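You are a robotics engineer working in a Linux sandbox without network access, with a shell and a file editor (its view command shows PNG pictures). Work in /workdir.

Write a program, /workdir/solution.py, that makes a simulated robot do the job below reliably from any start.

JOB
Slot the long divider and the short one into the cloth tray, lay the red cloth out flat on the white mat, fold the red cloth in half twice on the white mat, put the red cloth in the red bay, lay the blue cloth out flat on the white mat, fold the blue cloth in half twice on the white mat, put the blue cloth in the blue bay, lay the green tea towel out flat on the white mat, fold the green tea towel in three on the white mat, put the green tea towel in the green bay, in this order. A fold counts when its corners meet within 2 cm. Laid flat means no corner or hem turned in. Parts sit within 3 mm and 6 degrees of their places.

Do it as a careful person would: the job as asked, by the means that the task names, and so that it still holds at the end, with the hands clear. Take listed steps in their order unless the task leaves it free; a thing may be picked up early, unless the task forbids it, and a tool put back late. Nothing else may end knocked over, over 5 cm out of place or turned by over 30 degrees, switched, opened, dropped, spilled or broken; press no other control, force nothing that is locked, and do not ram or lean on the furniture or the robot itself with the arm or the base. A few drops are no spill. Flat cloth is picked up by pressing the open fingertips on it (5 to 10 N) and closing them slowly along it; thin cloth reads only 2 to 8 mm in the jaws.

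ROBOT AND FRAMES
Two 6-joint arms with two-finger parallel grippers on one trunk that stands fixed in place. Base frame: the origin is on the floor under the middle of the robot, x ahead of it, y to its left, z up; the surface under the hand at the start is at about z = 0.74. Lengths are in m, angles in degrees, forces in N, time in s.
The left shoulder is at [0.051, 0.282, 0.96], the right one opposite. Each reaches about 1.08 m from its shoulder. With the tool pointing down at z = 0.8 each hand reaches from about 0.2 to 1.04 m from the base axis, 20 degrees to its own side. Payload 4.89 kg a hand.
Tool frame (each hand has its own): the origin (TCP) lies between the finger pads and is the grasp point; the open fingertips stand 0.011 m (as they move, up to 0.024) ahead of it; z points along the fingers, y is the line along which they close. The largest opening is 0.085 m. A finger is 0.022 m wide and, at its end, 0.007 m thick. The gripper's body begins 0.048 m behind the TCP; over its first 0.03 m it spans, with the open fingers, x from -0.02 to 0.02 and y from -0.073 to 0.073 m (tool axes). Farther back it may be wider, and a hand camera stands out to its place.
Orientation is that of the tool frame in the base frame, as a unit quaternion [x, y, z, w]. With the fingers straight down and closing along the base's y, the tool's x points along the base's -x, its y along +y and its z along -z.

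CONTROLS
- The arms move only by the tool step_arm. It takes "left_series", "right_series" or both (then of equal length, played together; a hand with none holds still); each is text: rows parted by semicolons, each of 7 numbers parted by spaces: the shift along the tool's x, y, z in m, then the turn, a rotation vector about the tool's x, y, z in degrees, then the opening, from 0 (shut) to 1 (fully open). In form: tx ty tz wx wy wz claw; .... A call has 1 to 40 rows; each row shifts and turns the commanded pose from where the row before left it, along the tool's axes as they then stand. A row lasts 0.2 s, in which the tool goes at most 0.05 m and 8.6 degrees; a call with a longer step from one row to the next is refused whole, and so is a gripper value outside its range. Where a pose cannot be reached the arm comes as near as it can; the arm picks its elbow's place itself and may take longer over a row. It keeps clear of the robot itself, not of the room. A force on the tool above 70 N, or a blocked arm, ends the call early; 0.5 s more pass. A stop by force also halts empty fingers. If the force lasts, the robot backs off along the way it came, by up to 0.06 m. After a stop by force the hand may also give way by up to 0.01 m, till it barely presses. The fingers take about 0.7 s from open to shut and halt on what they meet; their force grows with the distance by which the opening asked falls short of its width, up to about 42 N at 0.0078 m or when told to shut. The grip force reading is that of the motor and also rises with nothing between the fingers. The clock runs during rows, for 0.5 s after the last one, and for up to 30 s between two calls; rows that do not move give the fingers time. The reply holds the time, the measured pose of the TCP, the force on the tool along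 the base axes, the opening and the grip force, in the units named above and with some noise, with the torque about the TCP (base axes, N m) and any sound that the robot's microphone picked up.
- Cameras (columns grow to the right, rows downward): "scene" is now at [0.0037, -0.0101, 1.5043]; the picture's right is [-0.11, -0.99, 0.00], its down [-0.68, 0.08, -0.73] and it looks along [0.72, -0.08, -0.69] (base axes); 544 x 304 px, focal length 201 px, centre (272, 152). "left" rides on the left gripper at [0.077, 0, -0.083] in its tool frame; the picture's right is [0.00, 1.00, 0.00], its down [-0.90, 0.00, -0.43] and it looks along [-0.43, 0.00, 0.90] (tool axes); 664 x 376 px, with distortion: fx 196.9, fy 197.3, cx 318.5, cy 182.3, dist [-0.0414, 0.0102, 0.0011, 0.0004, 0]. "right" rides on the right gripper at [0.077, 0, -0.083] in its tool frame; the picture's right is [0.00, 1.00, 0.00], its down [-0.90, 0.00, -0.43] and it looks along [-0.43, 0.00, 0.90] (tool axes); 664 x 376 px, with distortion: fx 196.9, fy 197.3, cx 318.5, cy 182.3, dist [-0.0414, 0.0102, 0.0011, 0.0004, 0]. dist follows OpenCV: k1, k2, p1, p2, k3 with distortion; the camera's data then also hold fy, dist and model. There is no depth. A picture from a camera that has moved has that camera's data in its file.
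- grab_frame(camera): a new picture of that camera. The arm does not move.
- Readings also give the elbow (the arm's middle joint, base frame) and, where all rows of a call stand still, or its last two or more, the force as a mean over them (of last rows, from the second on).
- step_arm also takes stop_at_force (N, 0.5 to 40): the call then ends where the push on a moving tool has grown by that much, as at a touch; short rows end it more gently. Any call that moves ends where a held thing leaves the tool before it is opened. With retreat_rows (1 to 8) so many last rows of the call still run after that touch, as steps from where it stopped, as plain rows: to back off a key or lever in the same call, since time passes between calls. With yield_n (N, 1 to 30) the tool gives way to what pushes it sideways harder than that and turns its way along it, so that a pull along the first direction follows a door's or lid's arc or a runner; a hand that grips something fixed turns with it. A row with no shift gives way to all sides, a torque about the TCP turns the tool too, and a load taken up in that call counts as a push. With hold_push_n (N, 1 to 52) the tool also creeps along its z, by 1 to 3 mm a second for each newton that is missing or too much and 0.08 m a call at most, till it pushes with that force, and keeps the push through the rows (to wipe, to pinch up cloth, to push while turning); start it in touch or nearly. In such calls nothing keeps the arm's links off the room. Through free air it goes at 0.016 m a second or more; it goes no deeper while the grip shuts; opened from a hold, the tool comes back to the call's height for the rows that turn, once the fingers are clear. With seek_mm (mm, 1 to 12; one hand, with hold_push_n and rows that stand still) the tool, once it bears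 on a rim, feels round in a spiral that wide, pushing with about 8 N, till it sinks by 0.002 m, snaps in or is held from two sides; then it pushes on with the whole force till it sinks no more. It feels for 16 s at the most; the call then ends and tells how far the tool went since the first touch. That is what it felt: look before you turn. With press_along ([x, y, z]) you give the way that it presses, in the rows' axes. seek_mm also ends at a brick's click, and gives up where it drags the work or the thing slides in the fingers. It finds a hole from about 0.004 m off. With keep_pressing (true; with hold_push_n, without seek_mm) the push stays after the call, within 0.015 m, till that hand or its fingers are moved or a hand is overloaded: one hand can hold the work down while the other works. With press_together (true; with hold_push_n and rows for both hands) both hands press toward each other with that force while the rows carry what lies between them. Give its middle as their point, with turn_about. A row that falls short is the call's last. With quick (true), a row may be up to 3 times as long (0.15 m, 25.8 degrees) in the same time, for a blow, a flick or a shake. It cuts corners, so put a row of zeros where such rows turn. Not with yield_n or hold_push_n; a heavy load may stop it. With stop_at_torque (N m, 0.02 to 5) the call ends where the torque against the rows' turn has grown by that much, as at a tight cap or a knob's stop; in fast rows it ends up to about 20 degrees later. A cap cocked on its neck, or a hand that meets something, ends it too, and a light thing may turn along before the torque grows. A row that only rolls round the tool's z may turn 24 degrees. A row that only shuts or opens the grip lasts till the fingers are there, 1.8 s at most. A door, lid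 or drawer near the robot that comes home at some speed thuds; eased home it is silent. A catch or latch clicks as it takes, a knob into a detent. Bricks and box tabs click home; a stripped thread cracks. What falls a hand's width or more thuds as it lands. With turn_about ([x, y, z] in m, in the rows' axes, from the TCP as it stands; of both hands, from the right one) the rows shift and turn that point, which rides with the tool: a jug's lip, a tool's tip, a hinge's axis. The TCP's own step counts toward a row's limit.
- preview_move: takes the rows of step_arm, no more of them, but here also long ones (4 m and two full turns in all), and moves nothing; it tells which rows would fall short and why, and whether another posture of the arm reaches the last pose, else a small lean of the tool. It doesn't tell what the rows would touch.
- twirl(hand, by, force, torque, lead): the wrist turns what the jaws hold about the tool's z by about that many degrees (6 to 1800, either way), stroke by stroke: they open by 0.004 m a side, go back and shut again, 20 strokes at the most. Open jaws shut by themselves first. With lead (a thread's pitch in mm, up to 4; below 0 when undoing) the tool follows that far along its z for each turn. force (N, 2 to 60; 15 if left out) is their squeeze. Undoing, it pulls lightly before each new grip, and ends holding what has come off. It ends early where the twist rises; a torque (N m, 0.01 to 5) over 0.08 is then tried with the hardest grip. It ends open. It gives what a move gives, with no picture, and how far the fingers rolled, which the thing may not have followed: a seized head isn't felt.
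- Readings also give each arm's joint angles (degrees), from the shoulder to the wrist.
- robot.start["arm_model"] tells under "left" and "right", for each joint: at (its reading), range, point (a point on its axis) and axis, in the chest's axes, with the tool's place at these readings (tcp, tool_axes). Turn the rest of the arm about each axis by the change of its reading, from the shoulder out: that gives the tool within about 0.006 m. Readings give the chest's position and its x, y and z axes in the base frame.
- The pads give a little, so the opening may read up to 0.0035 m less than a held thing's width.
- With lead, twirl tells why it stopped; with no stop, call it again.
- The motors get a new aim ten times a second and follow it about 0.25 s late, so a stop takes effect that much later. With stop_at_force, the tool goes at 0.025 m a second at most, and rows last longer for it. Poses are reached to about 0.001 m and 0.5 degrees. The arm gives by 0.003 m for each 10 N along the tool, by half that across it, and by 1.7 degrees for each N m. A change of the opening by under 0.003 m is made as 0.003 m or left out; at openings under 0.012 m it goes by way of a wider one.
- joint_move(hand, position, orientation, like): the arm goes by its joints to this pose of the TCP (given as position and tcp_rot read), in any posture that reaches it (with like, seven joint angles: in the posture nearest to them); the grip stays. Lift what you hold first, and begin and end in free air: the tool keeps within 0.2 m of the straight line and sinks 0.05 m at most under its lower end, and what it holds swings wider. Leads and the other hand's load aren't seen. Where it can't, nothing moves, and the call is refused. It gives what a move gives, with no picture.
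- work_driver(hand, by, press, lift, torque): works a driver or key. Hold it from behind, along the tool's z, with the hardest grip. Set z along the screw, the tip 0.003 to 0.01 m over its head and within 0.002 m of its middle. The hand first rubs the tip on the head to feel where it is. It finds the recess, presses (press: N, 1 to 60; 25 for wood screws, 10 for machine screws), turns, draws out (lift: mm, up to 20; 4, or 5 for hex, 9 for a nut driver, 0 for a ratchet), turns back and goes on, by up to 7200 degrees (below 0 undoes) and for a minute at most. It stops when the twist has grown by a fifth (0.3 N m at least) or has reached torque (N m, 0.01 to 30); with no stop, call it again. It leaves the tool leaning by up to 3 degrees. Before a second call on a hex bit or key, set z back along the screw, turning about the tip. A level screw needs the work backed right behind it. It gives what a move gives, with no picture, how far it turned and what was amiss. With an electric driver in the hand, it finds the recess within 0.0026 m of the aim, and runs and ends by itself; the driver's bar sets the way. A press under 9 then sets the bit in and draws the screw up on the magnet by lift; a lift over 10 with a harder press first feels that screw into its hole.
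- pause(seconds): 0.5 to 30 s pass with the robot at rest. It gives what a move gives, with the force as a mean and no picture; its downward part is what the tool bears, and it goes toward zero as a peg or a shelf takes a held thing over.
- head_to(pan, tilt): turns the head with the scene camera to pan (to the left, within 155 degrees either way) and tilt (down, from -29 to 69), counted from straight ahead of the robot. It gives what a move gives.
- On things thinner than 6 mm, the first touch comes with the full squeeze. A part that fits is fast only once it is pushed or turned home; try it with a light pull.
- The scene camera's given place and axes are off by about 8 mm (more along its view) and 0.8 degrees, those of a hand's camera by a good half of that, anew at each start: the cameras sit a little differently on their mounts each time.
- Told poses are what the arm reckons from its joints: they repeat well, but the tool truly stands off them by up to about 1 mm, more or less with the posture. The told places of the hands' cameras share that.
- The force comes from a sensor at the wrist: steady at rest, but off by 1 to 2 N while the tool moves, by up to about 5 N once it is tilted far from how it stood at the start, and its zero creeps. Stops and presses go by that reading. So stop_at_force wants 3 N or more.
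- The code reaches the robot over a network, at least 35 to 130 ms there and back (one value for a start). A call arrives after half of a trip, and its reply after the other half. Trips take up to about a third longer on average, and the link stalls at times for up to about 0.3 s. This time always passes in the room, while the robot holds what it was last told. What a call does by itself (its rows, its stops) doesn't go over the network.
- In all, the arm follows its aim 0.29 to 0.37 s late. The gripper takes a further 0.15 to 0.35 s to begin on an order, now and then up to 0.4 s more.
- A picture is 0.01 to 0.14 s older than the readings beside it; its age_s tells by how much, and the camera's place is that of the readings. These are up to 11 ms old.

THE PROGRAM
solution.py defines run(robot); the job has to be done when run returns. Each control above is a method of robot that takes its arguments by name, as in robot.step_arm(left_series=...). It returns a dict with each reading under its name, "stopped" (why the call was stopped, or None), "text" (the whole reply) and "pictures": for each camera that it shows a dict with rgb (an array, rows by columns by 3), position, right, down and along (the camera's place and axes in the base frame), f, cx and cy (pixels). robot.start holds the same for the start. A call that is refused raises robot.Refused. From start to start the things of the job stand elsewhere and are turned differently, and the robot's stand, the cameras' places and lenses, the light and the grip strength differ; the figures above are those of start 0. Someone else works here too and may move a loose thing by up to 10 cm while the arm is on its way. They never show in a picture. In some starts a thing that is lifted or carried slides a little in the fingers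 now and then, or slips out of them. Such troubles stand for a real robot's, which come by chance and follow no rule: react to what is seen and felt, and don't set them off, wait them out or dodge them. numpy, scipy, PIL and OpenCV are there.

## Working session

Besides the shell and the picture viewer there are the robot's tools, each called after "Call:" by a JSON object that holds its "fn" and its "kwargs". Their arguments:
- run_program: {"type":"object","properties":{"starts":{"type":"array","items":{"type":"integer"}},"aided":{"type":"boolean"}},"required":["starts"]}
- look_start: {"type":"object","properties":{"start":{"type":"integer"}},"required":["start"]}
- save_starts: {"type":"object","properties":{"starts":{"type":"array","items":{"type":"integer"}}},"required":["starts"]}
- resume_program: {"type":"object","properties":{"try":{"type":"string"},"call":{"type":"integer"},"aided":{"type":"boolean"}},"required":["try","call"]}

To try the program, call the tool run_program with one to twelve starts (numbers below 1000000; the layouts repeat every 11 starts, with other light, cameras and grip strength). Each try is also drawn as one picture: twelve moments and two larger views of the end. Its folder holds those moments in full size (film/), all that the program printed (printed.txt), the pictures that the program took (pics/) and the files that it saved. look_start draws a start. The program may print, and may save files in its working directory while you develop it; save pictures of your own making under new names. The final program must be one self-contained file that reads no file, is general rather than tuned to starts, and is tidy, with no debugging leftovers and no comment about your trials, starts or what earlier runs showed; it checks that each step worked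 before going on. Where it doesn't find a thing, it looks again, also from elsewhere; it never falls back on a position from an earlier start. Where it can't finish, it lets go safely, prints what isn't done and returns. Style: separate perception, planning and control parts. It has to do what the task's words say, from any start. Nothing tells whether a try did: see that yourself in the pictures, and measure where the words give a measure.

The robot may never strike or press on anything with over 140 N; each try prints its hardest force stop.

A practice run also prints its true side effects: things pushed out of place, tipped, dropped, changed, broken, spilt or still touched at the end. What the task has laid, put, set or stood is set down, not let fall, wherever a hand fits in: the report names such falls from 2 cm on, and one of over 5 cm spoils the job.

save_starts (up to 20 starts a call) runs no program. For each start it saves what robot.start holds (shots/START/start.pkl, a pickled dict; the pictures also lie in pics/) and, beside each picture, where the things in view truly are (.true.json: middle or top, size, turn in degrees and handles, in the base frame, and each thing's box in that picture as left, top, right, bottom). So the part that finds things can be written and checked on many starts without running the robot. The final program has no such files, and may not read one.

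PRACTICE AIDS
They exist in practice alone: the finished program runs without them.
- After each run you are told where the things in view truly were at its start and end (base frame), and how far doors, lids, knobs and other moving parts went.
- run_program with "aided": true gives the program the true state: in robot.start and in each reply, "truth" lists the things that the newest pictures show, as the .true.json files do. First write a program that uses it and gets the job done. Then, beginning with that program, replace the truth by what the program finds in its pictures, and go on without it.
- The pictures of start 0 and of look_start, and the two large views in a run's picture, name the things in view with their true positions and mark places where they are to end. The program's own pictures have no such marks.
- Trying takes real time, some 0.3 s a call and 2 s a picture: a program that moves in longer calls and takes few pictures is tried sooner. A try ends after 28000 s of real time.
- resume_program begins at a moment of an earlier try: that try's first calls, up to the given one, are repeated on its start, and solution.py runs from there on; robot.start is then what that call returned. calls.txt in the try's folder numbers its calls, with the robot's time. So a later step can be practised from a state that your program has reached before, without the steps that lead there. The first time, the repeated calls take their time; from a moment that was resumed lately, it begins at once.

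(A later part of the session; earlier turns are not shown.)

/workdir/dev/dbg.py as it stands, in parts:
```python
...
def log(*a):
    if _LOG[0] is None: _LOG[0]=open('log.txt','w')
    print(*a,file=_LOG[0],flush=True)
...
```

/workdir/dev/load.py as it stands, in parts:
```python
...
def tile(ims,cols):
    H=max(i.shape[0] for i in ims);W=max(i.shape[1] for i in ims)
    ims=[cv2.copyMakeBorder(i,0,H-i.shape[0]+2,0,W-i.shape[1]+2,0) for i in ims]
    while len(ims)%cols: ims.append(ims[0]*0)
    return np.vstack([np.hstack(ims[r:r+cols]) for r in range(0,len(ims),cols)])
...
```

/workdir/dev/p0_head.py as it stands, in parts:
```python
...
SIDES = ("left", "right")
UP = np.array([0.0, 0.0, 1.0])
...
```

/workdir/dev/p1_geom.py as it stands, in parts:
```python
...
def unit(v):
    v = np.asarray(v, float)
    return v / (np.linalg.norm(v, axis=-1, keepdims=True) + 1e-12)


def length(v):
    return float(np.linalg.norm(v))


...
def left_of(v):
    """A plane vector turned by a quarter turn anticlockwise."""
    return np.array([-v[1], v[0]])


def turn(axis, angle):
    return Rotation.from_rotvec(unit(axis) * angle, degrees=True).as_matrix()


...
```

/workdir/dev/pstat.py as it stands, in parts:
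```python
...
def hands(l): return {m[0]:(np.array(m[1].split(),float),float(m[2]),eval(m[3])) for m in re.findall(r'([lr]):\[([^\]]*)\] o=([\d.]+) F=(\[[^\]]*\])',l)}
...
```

View /workdir/v/a.png

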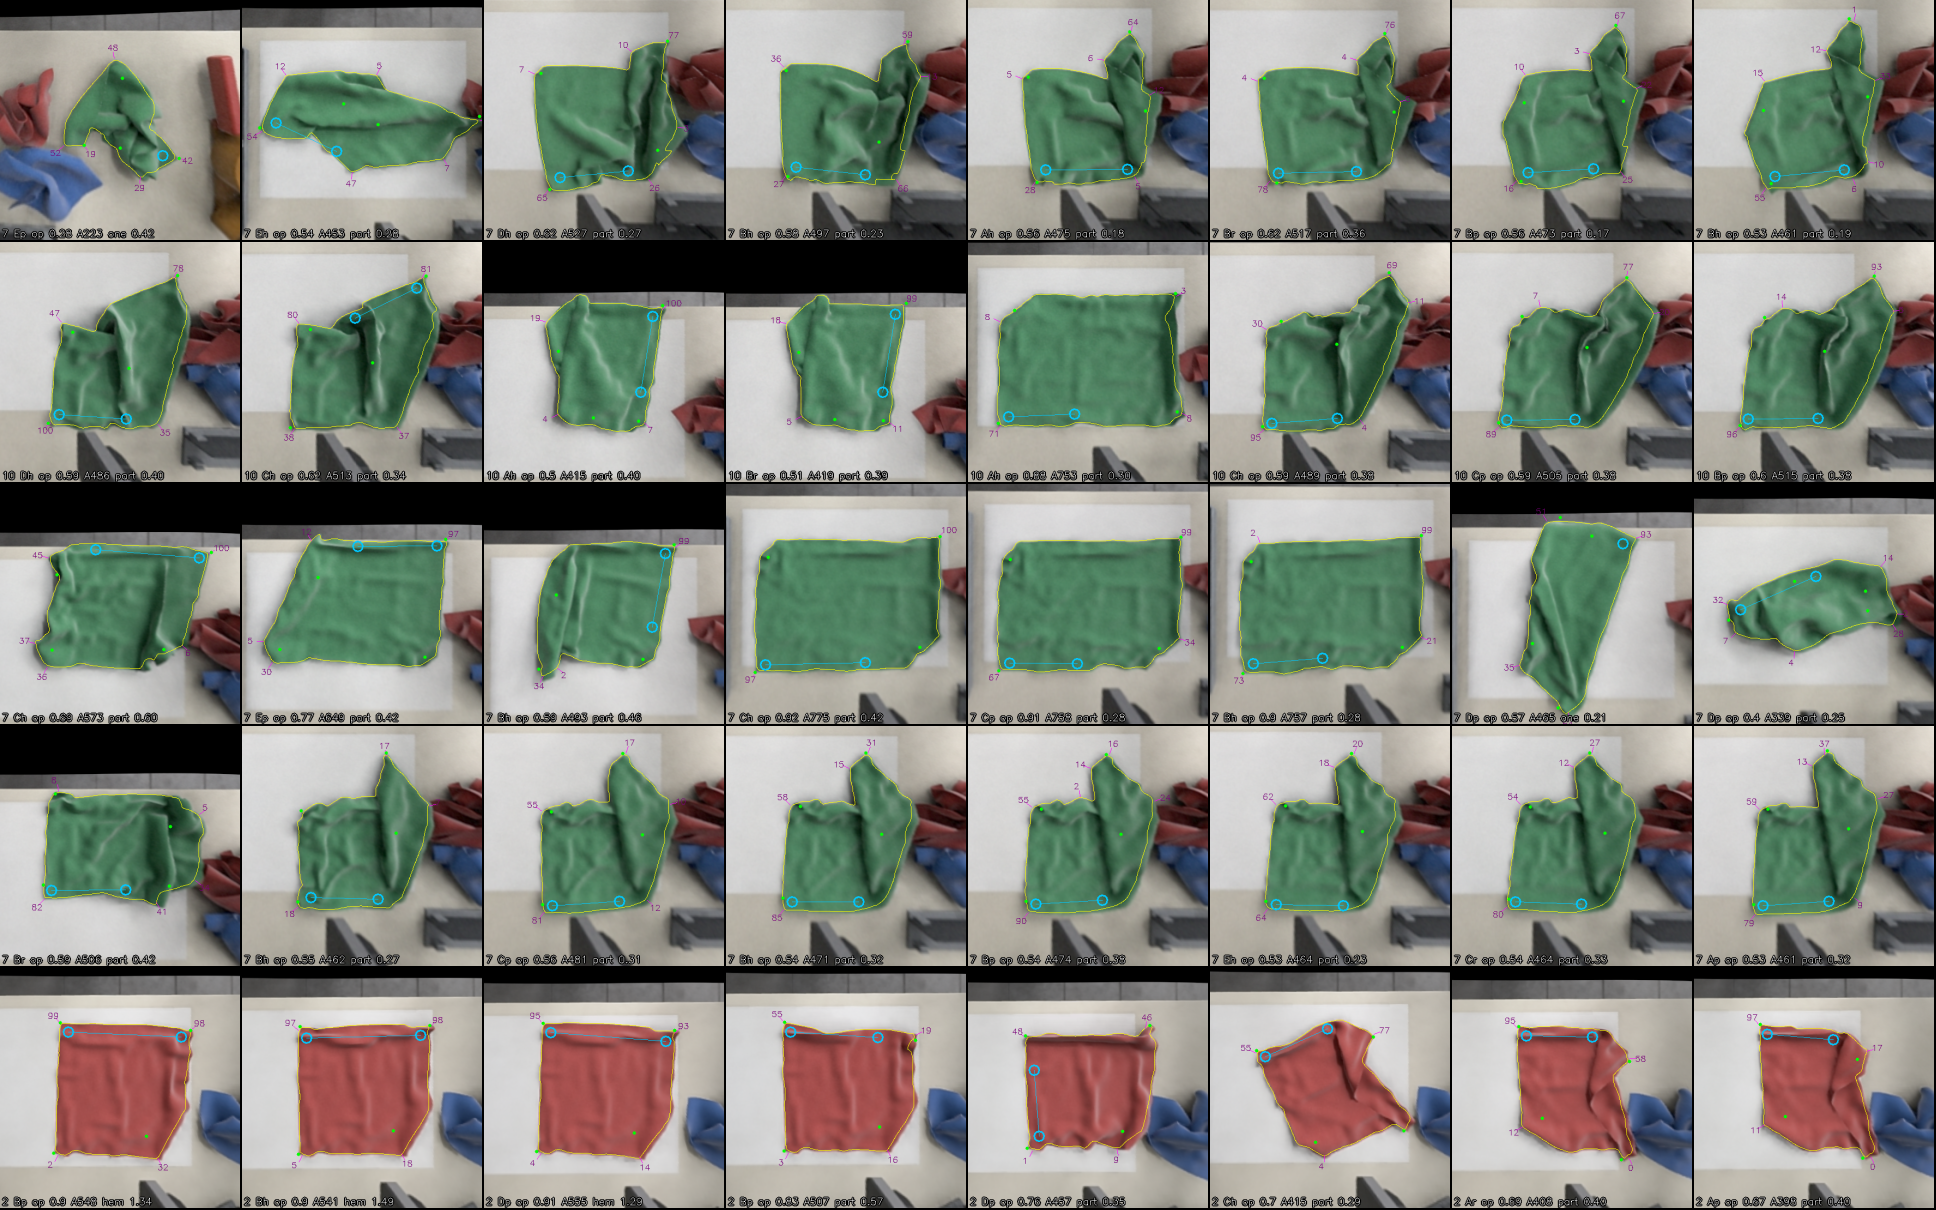

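```bash
cd /workdir; cat >> dev/load.py <<'E'
def events(path):
    out=[]
    with open(path+'/events.pkl','rb') as f:
        try:
            while True:
                e=pickle.load(f); e['T']={t['name']:t for t in e['truth'] or []}; out.append(e)
        except EOFError: pass
    return out
NAMES={'red':'red cloth','blue':'blue cloth','green':'green tea towel'}
def own(e,c=None): return np.array(e['T'][NAMES[c or e['colour']]]['own_corners'])
def opn(e,c=None): return e['T'][NAMES[c or e['colour']]]['lies_open']
def topz(e,c=None): return e['T'][NAMES[c or e['colour']]]['top_z']
def runs(r): return sorted(glob.glob(f'/workdir/runs/{r}_start*'),key=lambda p:int(p.split('start')[1]))
E
cat > /tmp/a.py <<'E'
exec(open('/workdir/dev/load.py').read())
for r in runs('013'):
    E=events(r); S=np.array([np.linalg.norm(own(e)-np.roll(own(e),-1,0),axis=1) for e in E if e['ev']=='view'])
    print(r[-8:],E[0]['colour'],S.max(0))
E=events('/workdir/runs/013_start2')
for e in [e for e in E if e['ev'] in('lifted','laid','view')][13:48]:
    print(e['ev'][:4],opn(e),topz(e),own(e).tolist(),*([e['poses'][h][0] for h in SIDES] if e['ev']!='view' else []))
E
python3 /tmp/a.py
```

```text
3_start0 green [0.222 0.256 0.165 0.302]
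3_start2 red [0.242 0.244 0.2   0.23 ]
3_start3 green [0.217 0.336 0.22  0.306]
3_start4 red [0.237 0.245 0.229 0.246]
3_start5 red [0.241 0.24  0.243 0.238]
3_start7 green [0.213 0.318 0.22  0.321]
3_start8 red [0.245 0.245 0.246 0.236]
3_start9 red [0.238 0.241 0.242 0.241]
_start10 green [0.22  0.329 0.209 0.306]
_start15 green [0.238 0.336 0.226 0.319]
_start16 green [0.201 0.251 0.214 0.267]
_start19 green [0.233 0.33  0.214 0.316]
lift 0.12 0.999 [[0.725, -0.005, 0.769], [0.742, 0.004, 0.987], [0.727, -0.232, 0.99], [0.714, -0.214, 0.79]] [ 0.743 -0.01   1.012] [ 0.736 -0.209  1.013]
laid 0.84 0.761 [[0.872, -0.004, 0.743], [0.649, 0.002, 0.748], [0.638, -0.233, 0.751], [0.777, -0.184, 0.746]] [ 0.649 -0.012  0.774] [ 0.647 -0.21   0.773]
view 0.88 0.758 [[0.872, -0.004, 0.743], [0.638, 0.003, 0.743], [0.623, -0.236, 0.749], [0.777, -0.184, 0.746]]
lift 0.12 1.008 [[0.717, 0.011, 0.793], [0.739, 0.002, 0.998], [0.738, -0.234, 0.996], [0.721, -0.224, 0.799]] [ 0.74  -0.009  1.022] [ 0.739 -0.217  1.021]
laid 0.82 0.761 [[0.849, 0.013, 0.743], [0.643, 0.001, 0.75], [0.642, -0.236, 0.749], [0.786, -0.191, 0.743]] [ 0.643 -0.011  0.774] [ 0.643 -0.219  0.774]
view 0.89 0.757 [[0.848, 0.011, 0.743], [0.622, -0.001, 0.743], [0.619, -0.242, 0.743], [0.785, -0.191, 0.743]]
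lift 0.13 1.005 [[0.727, 0.035, 0.801], [0.74, 0.007, 0.993], [0.74, -0.229, 0.992], [0.712, -0.2, 0.783]] [ 0.74  -0.01   1.017] [ 0.74  -0.216  1.015]
laid 0.87 0.762 [[0.852, 0.024, 0.741], [0.644, 0.003, 0.751], [0.644, -0.23, 0.751], [0.798, -0.181, 0.743]] [ 0.645 -0.014  0.775] [ 0.644 -0.218  0.774]
view 0.92 0.758 [[0.852, 0.024, 0.741], [0.622, 0.007, 0.743], [0.633, -0.234, 0.747], [0.798, -0.181, 0.743]]
lift 0.12 1.006 [[0.723, 0.027, 0.802], [0.739, 0.005, 0.991], [0.739, -0.231, 0.996], [0.702, -0.206, 0.802]] [ 0.74  -0.011  1.014] [ 0.739 -0.212  1.014]
laid 0.81 0.768 [[0.84, 0.028, 0.749], [0.646, 0.004, 0.751], [0.645, -0.23, 0.756], [0.789, -0.178, 0.743]] [ 0.646 -0.012  0.774] [ 0.646 -0.212  0.774]
view 0.89 0.757 [[0.839, 0.028, 0.749], [0.618, 0.004, 0.743], [0.626, -0.235, 0.747], [0.789, -0.178, 0.743]]
lift 0.13 1.004 [[0.797, 0.007, 0.758], [0.695, -0.025, 0.922], [0.735, -0.165, 0.986], [0.715, -0.176, 0.797]] [ 0.739 -0.046  1.015] [ 0.739 -0.146  1.014]
laid 0.67 0.772 [[0.884, 0.019, 0.75], [0.724, -0.013, 0.743], [0.639, -0.165, 0.743], [0.792, -0.139, 0.743]] [ 0.646 -0.047  0.776] [ 0.646 -0.147  0.774]
view 0.7 0.772 [[0.884, 0.02, 0.75], [0.724, -0.012, 0.743], [0.619, -0.165, 0.743], [0.792, -0.139, 0.743]]
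lift 0.12 1.011 [[0.816, -0.125, 0.76], [0.712, 0.02, 0.762], [0.696, 0.032, 1.003], [0.774, -0.125, 0.962]] [0.709 0.018 1.022] [ 0.772 -0.09   1.022]
laid 0.89 0.763 [[0.936, -0.214, 0.741], [0.816, -0.012, 0.749], [0.61, -0.128, 0.756], [0.725, -0.236, 0.744]] [ 0.624 -0.14   0.776] [ 0.687 -0.246  0.775]
view 0.9 0.76 [[0.936, -0.214, 0.741], [0.816, -0.012, 0.749], [0.605, -0.127, 0.747], [0.723, -0.24, 0.743]]
lift 0.24 0.998 [[0.642, -0.223, 0.971], [0.646, 0.007, 0.986], [0.604, 0.003, 0.768], [0.611, -0.192, 0.779]] [ 0.639 -0.013  1.012] [ 0.642 -0.207  1.011]
laid 0.84 0.764 [[0.827, -0.222, 0.743], [0.838, 0.007, 0.75], [0.61, 0.01, 0.744], [0.639, -0.163, 0.745]] [ 0.831 -0.012  0.775] [ 0.832 -0.207  0.775]
view 0.88 0.766 [[0.832, -0.221, 0.743], [0.851, 0.013, 0.743], [0.609, 0.01, 0.744], [0.639, -0.163, 0.745]]
lift 0.11 1.017 [[0.732, -0.233, 0.996], [0.736, -0.217, 0.805], [0.725, 0.022, 0.822], [0.745, -0.01, 0.978]] [ 0.74  -0.011  1.02 ] [ 0.741 -0.203  1.023]
laid 0.83 0.77 [[0.637, -0.234, 0.748], [0.838, -0.22, 0.743], [0.822, 0.022, 0.743], [0.657, -0.011, 0.743]] [ 0.643 -0.011  0.774] [ 0.643 -0.204  0.775]
view 0.89 0.765 [[0.601, -0.235, 0.743], [0.834, -0.22, 0.743], [0.818, 0.023, 0.743], [0.661, -0.015, 0.743]]
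lift 0.13 1.001 [[0.732, 0.008, 0.978], [0.729, -0.232, 0.985], [0.719, -0.226, 0.78], [0.73, -0.034, 0.795]] [ 0.74  -0.011  1.014] [ 0.74  -0.213  1.014]
laid 0.87 0.761 [[0.636, 0.007, 0.743], [0.635, -0.234, 0.746], [0.856, -0.245, 0.743], [0.827, -0.071, 0.743]] [ 0.646 -0.012  0.774] [ 0.646 -0.215  0.775]
view 0.91 0.758 [[0.635, 0.009, 0.752], [0.62, -0.231, 0.743], [0.857, -0.246, 0.743], [0.826, -0.071, 0.743]]
lift 0.12 0.999 [[0.739, 0.007, 0.984], [0.734, -0.229, 0.967], [0.743, -0.218, 0.768], [0.728, -0.037, 0.794]] [ 0.74  -0.011  1.011] [ 0.742 -0.218  1.013]
laid 0.88 0.759 [[0.644, 0.006, 0.746], [0.63, -0.231, 0.743], [0.863, -0.238, 0.743], [0.831, -0.069, 0.743]] [ 0.645 -0.012  0.774] [ 0.647 -0.221  0.775]
view 0.91 0.758 [[0.631, 0.01, 0.744], [0.621, -0.23, 0.744], [0.863, -0.238, 0.743], [0.831, -0.069, 0.744]]
lift 0.12 1.001 [[0.74, 0.009, 0.993], [0.734, -0.23, 0.969], [0.741, -0.22, 0.769], [0.728, -0.036, 0.795]] [ 0.741 -0.01   1.014] [ 0.741 -0.219  1.014]
laid 0.89 0.762 [[0.644, 0.006, 0.753], [0.638, -0.232, 0.743], [0.862, -0.239, 0.743], [0.83, -0.069, 0.743]] [ 0.644 -0.012  0.774] [ 0.648 -0.219  0.775]
view 0.91 0.758 [[0.632, 0.01, 0.745], [0.622, -0.229, 0.743], [0.862, -0.239, 0.743], [0.83, -0.069, 0.743]]
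lift 0.12 1.001 [[0.737, 0.008, 0.993], [0.734, -0.229, 0.968], [0.751, -0.218, 0.769], [0.73, -0.025, 0.792]] [ 0.738 -0.011  1.015] [ 0.741 -0.217  1.014]
laid 0.88 0.759 [[0.644, 0.006, 0.751], [0.636, -0.229, 0.743], [0.861, -0.241, 0.743], [0.83, -0.071, 0.743]] [ 0.644 -0.013  0.773] [ 0.647 -0.22   0.775]
```

```bash
cd /workdir; cat > /tmp/b.py <<'E'
exec(open('/workdir/dev/load.py').read())
for r in runs('013'):
    E=events(r)
    for i,e in enumerate(E):
        if e['ev']=='fold':
            u=e['u']; v=left_of(u); f=next(x for x in E[i:] if x['ev']=='folded'); c=own(f); l=own(E[i-1]); pre=own(next(x for x in E[i::-1] if x['ev']=='view'))
            print(r[-8:],e['var'],'u',u.round(1),'gap u',((c[e['src']]-c[e['dst']])[:,:2]@u*1000).round(),'v',((c[e['src']]-c[e['dst']])[:,:2]@v*1000).round(),'z',c[e['src'],2],'top',topz(f),'| held: corner-hand u',[round((l[s,:2]-min((E[i-1]['poses'][h][0] for h in SIDES),key=lambda p:length(p-l[s]))[:2])@u*1000) for s in e['src']],l[e['src'],2],'dst moved',((c-pre)[e['dst'],:2]@u*1000).round())
            last=e
        if e['ev']=='wipe':
            a,b=own(E[i-1]),own(E[i+1]); d=unit(e['d']); m=((b-a)[:,:2]@d*1000).round()
            print('     wipe',e['tag'],e['press'],*( ('top',m[last['src']],'bottom',m[last['dst']]) if e['layers']==2 else (m,opn(E[i-1]),opn(E[i+1]))))
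        if e['ev']=='top':
            z=own(E[i+1])[:,2]; print('     top',e['ins'],e['claw'],e['press'],e['op'],'top z',z[e['src']],'bottom z',z[e['dst']])
E
python3 /tmp/b.py
```

```text
3_start4 {'pinch': 'E', 'press': 5.0, 'release': 'high'} u [-1. -0.] gap u [-27. -18.] v [-1. -2.] z [0.765 0.766] top 0.766 | held: corner-hand u [-1, 0] [0.749 0.75 ] dst moved [ 3. -5.]
     wipe top-1 4.0 top [20. 18.] bottom [19. 18.]
     wipe top1 4.0 top [19. 20.] bottom [21. 19.]
     top 0.03 0.28 1.0 [0.0021, 0.0021] top z [0.796 0.779] bottom z [0.744 0.745]
     wipe drag 1.5 [20. 19. 17. 19.] 0.94 0.95
3_start4 {'pinch': 'B', 'press': 2.5, 'release': 'plain'} u [-1.  0.] gap u [-12. -11.] v [-3.  3.] z [0.761 0.755] top 0.761 | held: corner-hand u [0, 0] [0.748 0.756] dst moved [ 5. 10.]
     wipe top1 1.5 top [22. 22.] bottom [20. 19.]
     wipe top-1 1.5 top [18. 18.] bottom [20. 20.]
     top 0.03 0.28 1.0 [0.0024, 0.0] top z [0.758 0.755] bottom z [0.755 0.756]
     top 0.03 0.28 2.5 [0.0007, 0.0021] top z [0.79  0.793] bottom z [0.755 0.754]
     top 0.045 0.4 2.5 [0.0077, 0.0028] top z [0.77  0.785] bottom z [0.755 0.753]
     wipe drag 4.0 [15. 20. 21. 18.] 0.95 0.97
3_start5 {'pinch': 'C', 'press': 2.5, 'release': 'high'} u [ 1.  -0.1] gap u [-5. -5.] v [21. 16.] z [0.769 0.757] top 0.769 | held: corner-hand u [-8, 1] [0.746 0.758] dst moved [-13.  -4.]
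     wipe top1 1.5 top [20. 20.] bottom [20. 18.]
     wipe top1 4.0 top [19. 21.] bottom [18. 20.]
     top 0.03 0.28 2.5 [0.0024, 0.0024] top z [0.782 0.781] bottom z [0.743 0.742]
     wipe drag 1.5 [21. 19. 18. 18.] 0.97 0.97
3_start5 {'pinch': 'E', 'press': 5.0, 'release': 'plain'} u [-1.   0.1] gap u [-4. -7.] v [-7. -0.] z [0.761 0.745] top 0.761 | held: corner-hand u [-2, 0] [0.749 0.771] dst moved [-19.   4.]
     wipe top-1 1.5 top [18. 19.] bottom [19. 19.]
     wipe top-1 4.0 top [19. 18.] bottom [20. 19.]
     top 0.03 0.28 2.5 [0.0029, 0.0009] top z [0.775 0.748] bottom z [0.747 0.748]
     wipe drag 4.0 [16. 19. 18. 18.] 0.94 0.96
3_start5 {'pinch': 'E', 'press': 5.0, 'release': 'plain'} u [1. 0.] gap u [-23.  15.] v [2. 5.] z [0.762 0.754] top 0.763 | held: corner-hand u [0, -1] [0.75  0.761] dst moved [-14.  -6.]
     wipe top1 1.5 top [22. 19.] bottom [21. 17.]
     wipe top1 4.0 top [20. 20.] bottom [19. 20.]
     top 0.03 0.28 2.5 [0.0024, 0.0] top z [0.757 0.744] bottom z [0.746 0.742]
     top 0.015 0.28 1.0 [0.002, 0.0024] top z [0.807 0.799] bottom z [0.744 0.743]
3_start8 {'pinch': 'B', 'press': 5.0, 'release': 'roll'} u [-1.  0.] gap u [-17. -23.] v [ 3. -0.] z [0.763 0.762] top 0.763 | held: corner-hand u [0, 0] [0.752 0.748] dst moved [3. 6.]
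     wipe top1 1.5 top [18. 20.] bottom [19. 19.]
     wipe top-1 4.0 top [18. 18.] bottom [19. 19.]
     top 0.045 0.4 2.5 [0.0026, 0.0036] top z [0.769 0.769] bottom z [0.763 0.745]
     top 0.015 0.28 2.5 [0.0, 0.0017] top z [0.749 0.744] bottom z [0.743 0.744]
     top 0.015 0.28 2.5 [0.0, 0.0] top z [0.748 0.75 ] bottom z [0.743 0.745]
3_start8 {'pinch': 'E', 'press': 2.5, 'release': 'plain'} u [ 1. -0.] gap u [-23.  -5.] v [-5.  6.] z [0.763 0.757] top 0.763 | held: corner-hand u [-1, -1] [0.75  0.747] dst moved [ -7. -11.]
     wipe top-1 1.5 top [20. 20.] bottom [19. 20.]
     wipe top-1 4.0 top [20. 20.] bottom [20. 21.]
     top 0.045 0.4 1.0 [0.005, 0.004] top z [0.773 0.774] bottom z [0.743 0.766]
     top 0.045 0.4 1.0 [0.0079, 0.0069] top z [0.786 0.772] bottom z [0.784 0.803]
     top 0.015 0.28 1.0 [0.004, 0.0] top z [0.743 0.756] bottom z [0.743 0.755]
3_start8 {'pinch': 'E', 'press': 2.5, 'release': 'high'} u [-1. -0.] gap u [-55. -13.] v [-5.  7.] z [0.764 0.752] top 0.768 | held: corner-hand u [0, -2] [0.758 0.756] dst moved [-7. -7.]
     wipe top1 4.0 top [14. 21.] bottom [16. 20.]
     wipe top-1 4.0 top [21. 18.] bottom [20. 19.]
     top 0.03 0.28 1.0 [0.0023, 0.0] top z [0.756 0.747] bottom z [0.746 0.759]
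     top 0.015 0.28 2.5 [0.002, 0.0] top z [0.757 0.746] bottom z [0.746 0.754]
     top 0.03 0.28 2.5 [0.002, 0.0076] top z [0.757 0.751] bottom z [0.746 0.755]
     wipe drag 1.5 [17. 17. 19. 15.] 0.96 0.97
3_start9 {'pinch': 'D', 'press': 5.0, 'release': 'high'} u [-1. -0.] gap u [-3.  7.] v [1. 8.] z [0.767 0.751] top 0.767 | held: corner-hand u [1, -13] [0.747 0.746] dst moved [ 1. -5.]
     wipe top-1 1.5 top [18. 19.] bottom [19. 18.]
     wipe top-1 4.0 top [19. 18.] bottom [19. 19.]
     top 0.015 0.28 1.0 [0.0088, 0.002] top z [0.751 0.795] bottom z [0.744 0.741]
```

```bash
cd /workdir; cat > /tmp/c.py <<'E'
exec(open('/workdir/dev/load.py').read())
import collections
A=collections.defaultdict(list); M=collections.defaultdict(list)
for r in runs('013'):
    E=events(r)
    for i,e in enumerate(E):
        if e['ev']!='plan': continue
        col=E[0]['colour']; j=next((k for k in range(i,len(E)) if E[k]['ev']=='view'),None)
        if j is None: continue
        sub={x['ev']:x for x in E[i:j+1]}; var=sub.get('done',e)['var']; pre=own(e,col)
        M[var['pinch'],var['press']].append('lifted' in sub)
        if e['hold']['kind']!='hem' or 'laid' not in sub: continue
        d=turn(UP,e['spin'])[:2,:2]@e['hold']['outward']
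        for s,(p,R) in e['spots'].items():
            k=np.argmin(np.linalg.norm(pre[:,:2]-p[:2],axis=1)); ins=(pre[k,:2]-p[:2])@e['hold']['outward']
            if length(pre[k,:2]-p[:2])>0.035 or pre[k,2]>0.747 or opn(e,col)<0.8: continue
            h=sub['laid']['poses'][s][0]; c=own(sub['view'])[k]
            A[var['pinch'],var['release']].append((round(ins*1000),round((own(sub['lifted'])[k,2]-sub['lifted']['poses'][s][0][2])*1000),round((c[:2]-h[:2])@d*1000),round((c[2]-0.743)*1000),round((topz(sub['view'])-0.743)*1000)))
for k in sorted(A): print(k,A[k])
for k in sorted(M): print(k,sum(M[k]),len(M[k]))
ims=[]
for r in runs('013'):
    E=events(r)
    for e in E:
        if e['ev']=='folded': ims.append(cv2.imread(f"{r}/d{e['n']:04d}.png")[60:,40:-40])
cv2.imwrite('v/a.png',tile(ims,5))
E
python3 /tmp/c.py
```

```text
('A', 'high') [(14, -46, 26, 1, 15), (14, -21, 12, 2, 15), (16, -45, 26, 0, 15), (18, -34, 7, 0, 13), (-11, -26, -8, 2, 23), (25, -37, 19, 1, 23), (-5, -37, -3, 3, 25), (19, -31, 9, 2, 25), (15, -25, 12, 0, 10)]
('A', 'plain') [(13, -36, 11, 9, 15), (21, -29, 26, 0, 15), (13, -22, 8, 1, 15), (15, -46, 25, 1, 15), (11, -20, 11, 0, 13), (19, -37, -13, 0, 17), (18, -28, 27, 3, 17), (6, -25, -6, 0, 16), (-11, -36, -9, 0, 16), (1, -24, 15, 0, 15), (-6, -16, 1, 3, 15), (8, -31, 17, 0, 12), (14, -26, 24, 2, 11), (17, -26, 17, 0, 11)]
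('A', 'roll') [(22, -42, 8, 0, 23), (20, -36, 19, 0, 23)]
('B', 'high') [(19, -23, 28, 0, 14), (12, -18, 20, 4, 14), (18, -14, 23, 1, 14), (21, -25, 38, 0, 14), (14, -29, 17, 0, 12), (14, -26, 24, 0, 12), (3, -23, 9, 0, 24), (10, -23, 20, 0, 24), (-18, -52, -13, 5, 23), (7, -12, 17, -1, 23)]
('B', 'plain') [(13, -15, 22, 4, 15), (16, -29, 23, 0, 15), (17, -22, 24, 2, 16), (-3, -24, 11, 0, 24), (7, -24, 16, 0, 24), (18, -25, 36, 0, 16), (17, -16, 20, 0, 16)]
('B', 'roll') [(15, -21, 25, 1, 20)]
('C', 'high') [(14, -24, 23, 0, 15), (10, -23, 11, 4, 15), (-7, -25, 7, 0, 26), (15, -25, 18, 0, 13), (12, -32, 24, 0, 13), (11, -25, 21, 4, 23), (14, -25, 15, 1, 11)]
('C', 'plain') [(-1, -25, -6, 0, 16), (-7, -24, 4, 0, 16), (1, -24, 10, 0, 13), (-11, -17, 0, 3, 13)]
('C', 'roll') [(12, -24, 16, -2, 32)]
('D', 'high') [(17, -40, 0, 0, 23), (7, -16, 8, 0, 24), (19, -30, 22, 0, 16), (14, -42, -1, 0, 16)]
('D', 'plain') [(22, -37, -10, 0, 20), (16, -34, 26, 0, 20), (-8, -15, 3, 10, 25), (11, -14, 11, 0, 25), (-5, -23, 3, 0, 25), (2, -24, 8, 0, 24), (9, -25, 15, 0, 24), (21, -31, 21, 0, 16), (15, -26, 16, 0, 16), (17, -27, 7, -2, 21)]
('E', 'high') [(0, -23, 10, 0, 13)]
('E', 'plain') [(7, -23, 11, 1, 12), (10, -23, 15, 1, 12), (-1, -25, 11, 0, 15), (-13, -15, 5, 5, 15), (1, -25, 11, 0, 25), (5, -15, 16, 1, 25), (6, -25, 6, 0, 12), (7, -24, 12, 2, 12), (-21, -58, -18, 0, 19), (4, -12, 18, -2, 19)]
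('E', 'roll') [(11, -24, 21, 0, 14), (-20, -42, -18, 0, 22), (28, -27, 43, 0, 22)]
('A', 2.5) 32 39
('A', 5.0) 25 34
('B', 2.5) 28 34
('B', 5.0) 34 36
('C', 2.5) 24 33
('C', 5.0) 18 22
('D', 2.5) 16 28
('D', 5.0) 25 28
('E', 2.5) 22 27
('E', 5.0) 23 26
```

View /workdir/v/a.png

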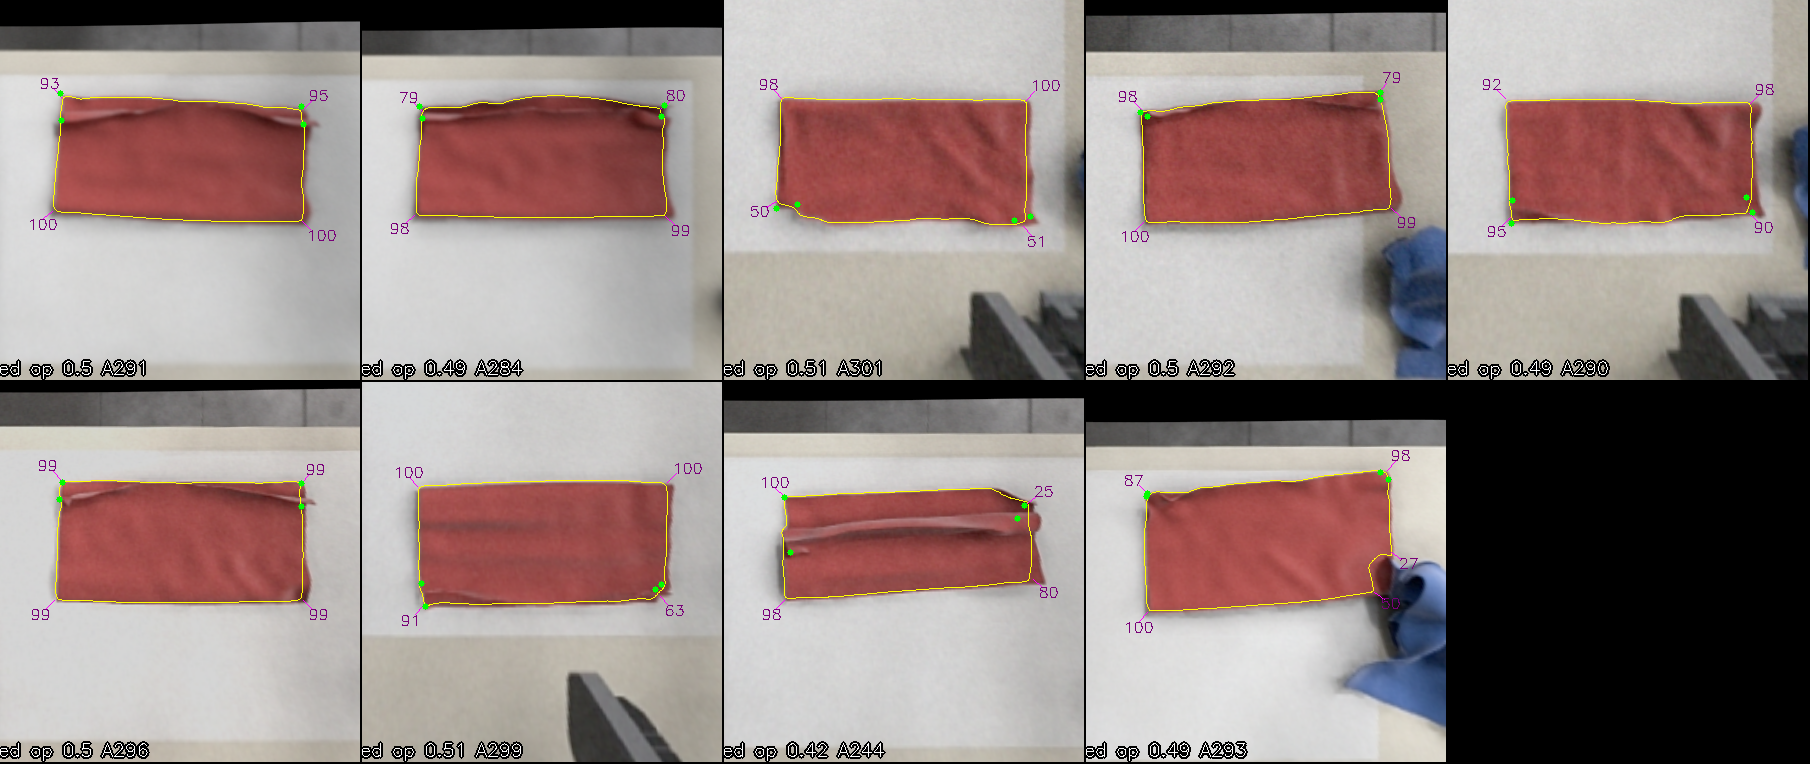

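```bash
cd /workdir; cat > /tmp/d.py <<'E'
import re,glob,numpy as np,ast
np.set_printoptions(precision=3,suppress=True,linewidth=200)
for f in sorted(glob.glob('/workdir/runs/012_start*/log.txt')):
    L=open(f).read().split('\n')
    def cs(l): return np.array(ast.literal_eval(l[l.index('[['):l.index(']]')+2]))
    for i,l in enumerate(L):
        if 'plan crease f1' not in l: continue
        pre=cs(next(x for x in L[i::-1] if '* view' in x))
        nxt=lambda tag,k=i:next((j for j in range(k,len(L)) if tag in L[j]),None)
        j=nxt('* lifted'); hands={m[1]:np.array(m[2].split(),float) for m in re.finditer(r'([lr]):\[([^\]]*)\]',L[j-2])}
        lift=cs(L[j]); f1=cs(L[nxt('* fold1')]); out=[]
        for h,p in hands.items():
            ks=np.argsort(abs(pre[:,1]-p[1]))[:2]; ks=ks[np.argsort(pre[ks,0])]
            out.append(f"{h}: near {1000*(p[0]-pre[ks[0],0]):.0f} far {1000*(pre[ks[1],0]-p[0]):.0f} hang diff(near-far) {1000*(lift[ks[1],2]-lift[ks[0],2]):.0f} laid diff {1000*(f1[ks[1],0]-f1[ks[0],0]):.0f}")
        s=''
        for tag in('* fold2','* stowed'):
            k=nxt(tag)
            if k and k<i+60: c=cs(L[k])[:,:2]; s+=f" {tag} {((c-c.mean(0))*1000).round().astype(int).tolist()}"
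        print(f[18:25],' | '.join(out),'\n      ',s)
E
python3 /tmp/d.py; python3 - <<'E'
exec(open('/workdir/dev/load.py').read())
for r in ('013_start8','013_start4','013_start15','013_start5'):
    print(r,[(e['n'],opn(e)) for e in events('/workdir/runs/'+r) if e['ev']=='view' and opn(e)>0.935])
E
```

```text
start10 l: near 119 far 116 hang diff(near-far) 2 laid diff 7 | r: near 120 far 113 hang diff(near-far) 3 laid diff 22 
        * fold2 [[18, -17], [12, -6], [-19, 29], [-10, -5]] * stowed [[6, -19], [14, -7], [-2, 22], [-20, 3]]
start2/ l: near 110 far 122 hang diff(near-far) -32 laid diff -32 | r: near 113 far 114 hang diff(near-far) 26 laid diff 30 
        * fold2 [[30, 3], [-36, 0], [-10, -24], [17, 22]] * stowed [[16, -4], [-26, 5], [-5, -19], [14, 17]]
start2/ l: near 114 far 105 hang diff(near-far) -2 laid diff -4 | r: near 118 far 118 hang diff(near-far) -7 laid diff -7 
        * fold2 [[-9, 8], [4, -6], [7, -18], [-2, 15]] * stowed [[-9, 11], [3, 0], [12, -23], [-5, 13]]
start4/ l: near 123 far 120 hang diff(near-far) -3 laid diff 9 | r: near 120 far 115 hang diff(near-far) 4 laid diff 17 
        * fold2 [[-5, 12], [0, 54], [-4, -40], [10, -26]] * stowed [[5, -3], [-7, 0], [-10, -2], [12, 4]]
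start5/ l: near 114 far 118 hang diff(near-far) -2 laid diff 5 | r: near 119 far 118 hang diff(near-far) -1 laid diff 5 
        * fold2 [[10, 28], [-9, -13], [-10, -13], [8, -3]] * stowed [[40, 17], [-17, -10], [-18, -13], [-4, 7]]
start5/ l: near 116 far 108 hang diff(near-far) 10 laid diff 11 | r: near 119 far 122 hang diff(near-far) 15 laid diff 21 
        * fold2 [[20, 4], [9, -10], [-14, -7], [-15, 12]] * stowed [[7, -1], [15, -6], [-16, 8], [-7, -1]]
start5/ l: near 118 far 111 hang diff(near-far) 7 laid diff 19 | r: near 114 far 119 hang diff(near-far) 17 laid diff 28 
        * fold2 [[11, -2], [14, -3], [-17, -2], [-6, 7]] * stowed [[7, -2], [12, -5], [-18, 0], [-3, 8]]
start7/ l: near 120 far 116 hang diff(near-far) 8 laid diff 153 | r: near 116 far 118 hang diff(near-far) 1 laid diff -53 
       
start8/ l: near 125 far 121 hang diff(near-far) 5 laid diff 18 | r: near 125 far 118 hang diff(near-far) 0 laid diff 9 
        * fold2 [[9, -1], [-18, 10], [-4, -7], [14, -4]] * stowed [[3, 6], [-3, -10], [-8, 1], [9, 4]]
013_start8 [(56, 0.98), (65, 0.97), (74, 0.98), (138, 0.96), (147, 0.96), (205, 0.95), (241, 0.94)]
013_start4 [(74, 0.98), (114, 0.95), (123, 0.96), (132, 0.94), (214, 0.94)]
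013_start15 [(57, 0.94)]
013_start5 [(67, 0.95), (77, 0.95), (123, 0.97), (142, 0.96), (274, 0.94), (317, 0.96)]
```

```bash
cd /workdir; cat dev/x7.py | head -30; head -5 runs/009_start0/log.txt | cut -c1-200; head -3 runs/009_start0/calls.txt | cut -c1-300; grep -n "^\[7[0-6]\]" runs/013_start8/log.txt | cut -c1-120; sed -n '72,77p' runs/013_start8/calls.txt | cut -c1-150; grep -l arm_model dev/*.py; grep real runs/0{05,06,08,09,10}*/log.txt
```

```text
def fold_arc(W,spots,shift,roll=0,peak=0.75,end_h=0.012):
    H=W.hands; rig=Rig(W.reach,spots); z=W.bench.mat_z; r=length(shift)/2; d=unit(shift)
    legs=[]
    for a in np.linspace(0,np.pi,11)[1:]:
        k=(1-np.cos(a))/2; mid=rig.middle+shift*k; h=peak*r*np.sin(a)+end_h*k
        g={}
        for s,P in spots.items():
            R=turn(np.r_[left_of(d),0],roll*k)@P.R
            tip=at_height(P.p[:2]+shift*k,z+h+touch_height(R)-0.0235*abs(R[2,2]))
            off=0.0235*(R[:,2]-P.R[:,2]); off[2]=0
            g[s]=W.reach.lean(s,Pose(at_height(P.p[:2]+shift*k,z+h+touch_height(R))-off,R),0.006)
        legs.append(dict(g,speed=0.1))
    H.move(*legs,dict(rows=1)); W.note('over')
    W.let_go(spots)
def run(robot):
    W=aided_setup(robot); H=W.hands; k=which(robot); log('layout',k)
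    colour={1:'green',4:'green',6:'green',3:'blue',7:'blue'}.get(k,'red'); C=CUR[0]=CL[colour]
    work=W.bench.mat+[0,np.clip(-0.02-W.bench.mat[1],-0.06,0.06)]
    try:
        at=np.array(truth(colour)['centre'][:2]); tried=[]
        for i in range(7):
            o=W.view(C,at); W.note('view'); at=work
            if truth(colour)['lies_open']>0.94: break
            t=time.time(); m=W.choose(o,C,tried); tried.append(m.hold.kind); snap(W,o,m,str(k))
            log('   plan',m.hold.kind,round(m.hold.promise,2),'cost',round(m.cost,2),'spin',round(m.fall[0][2]),'draw',round(wrap(bearing(m.hold.outward)+m.fall[0][2])),list(m.spots),f'{time.time()-t:.1f}s')
            W.lift_and_lay(m,C)
        else: o=W.view(C,at); W.note('view')
        snap(W,o,None,str(k))
        if truth(colour)['lies_open']>0.94 and colour!='green':
            inset,claw,roll={0:(.022,.4,0),2:(.012,.4,0),3:(.015,.25,0),5:(.022,.4,35),7:(.012,.4,35),8:(.015,.25,35),9:(.015,.25,0),10:(.008,.3,0)}[k]
[1] step_arm  1s t=48.8 r:[ 0.551 -0.3    1.   ] o=0.0851 F=[0.2, -1.0, -0.2] 
[2] step_arm  2s t=51.4 l:[ 0.751 -0.063  0.822] o=0.034 F=[-0.2, -0.1, 0.3] 
[3] step_arm  3s t=53.8 l:[ 0.751 -0.064  0.771] o=0.034 F=[-0.3, -0.2, 0.5] 
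[4] step_arm  6s t=57.5 l:[ 0.751 -0.064  0.772] o=0.0 F=[0.2, -0.7, 0.5] 
[5] step_arm  2s t=59.3 l:[ 0.751 -0.063  0.832] o=0.0 F=[-0.8, 0.4, 0.2] 
1 2.4 s step_arm
2 2.4 s grab_frame
3 2.5 s grab_frame
91:[70] step_arm  15s t=167.3 l:[0.645 0.084 0.775] o=0.002 F=[0.2, -0.4, 0.2] r:[ 0.646 -0.124  0.775] o=0.002 F=[0.6, 
93:[71] step_arm  4s t=170.2 l:[0.645 0.084 0.835] o=0.0769 F=[0.0, 0.1, -0.5] r:[ 0.646 -0.124  0.835] o=0.0772 F=[-0.7
94:[72] step_arm  2s t=173.7 l:[0.74  0.116 1.032] o=0.0851 F=[-0.1, 0.2, -0.3] r:[ 0.739 -0.155  1.032] o=0.0851 F=[0.5
95:[73] grab_frame left 1s t=173.7  
96:[74] grab_frame right 1s t=173.7  
98:[75] step_arm  4s t=178.7 l:[0.847 0.088 0.777] o=0.038 F=[0.0, 0.1, 0.6] r:[ 0.85  -0.13   0.777] o=0.0383 F=[0.2, -
99:[76] step_arm  3s t=180.4 l:[0.847 0.086 0.766] o=0.038 F=[0.4, 0.4, 2.8] r:[ 0.85  -0.13   0.766] o=0.0383 F=[0.5, 0
72 173.7 s step_arm
73 173.8 s grab_frame
74 173.9 s grab_frame
75 178.7 s step_arm
76 180.4 s step_arm
77 183.8 s step_arm
dev/dbg.py
dev/devlib.py
dev/load.py
dev/t1.py
dev/t2.py
dev/x4.py
dev/x8.py
dev/x9.py
runs/008_start0/log.txt:real 274.3176341056824
runs/009_start0/log.txt:real 307.10675978660583
runs/010_start3/log.txt:real 424.13744854927063
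```

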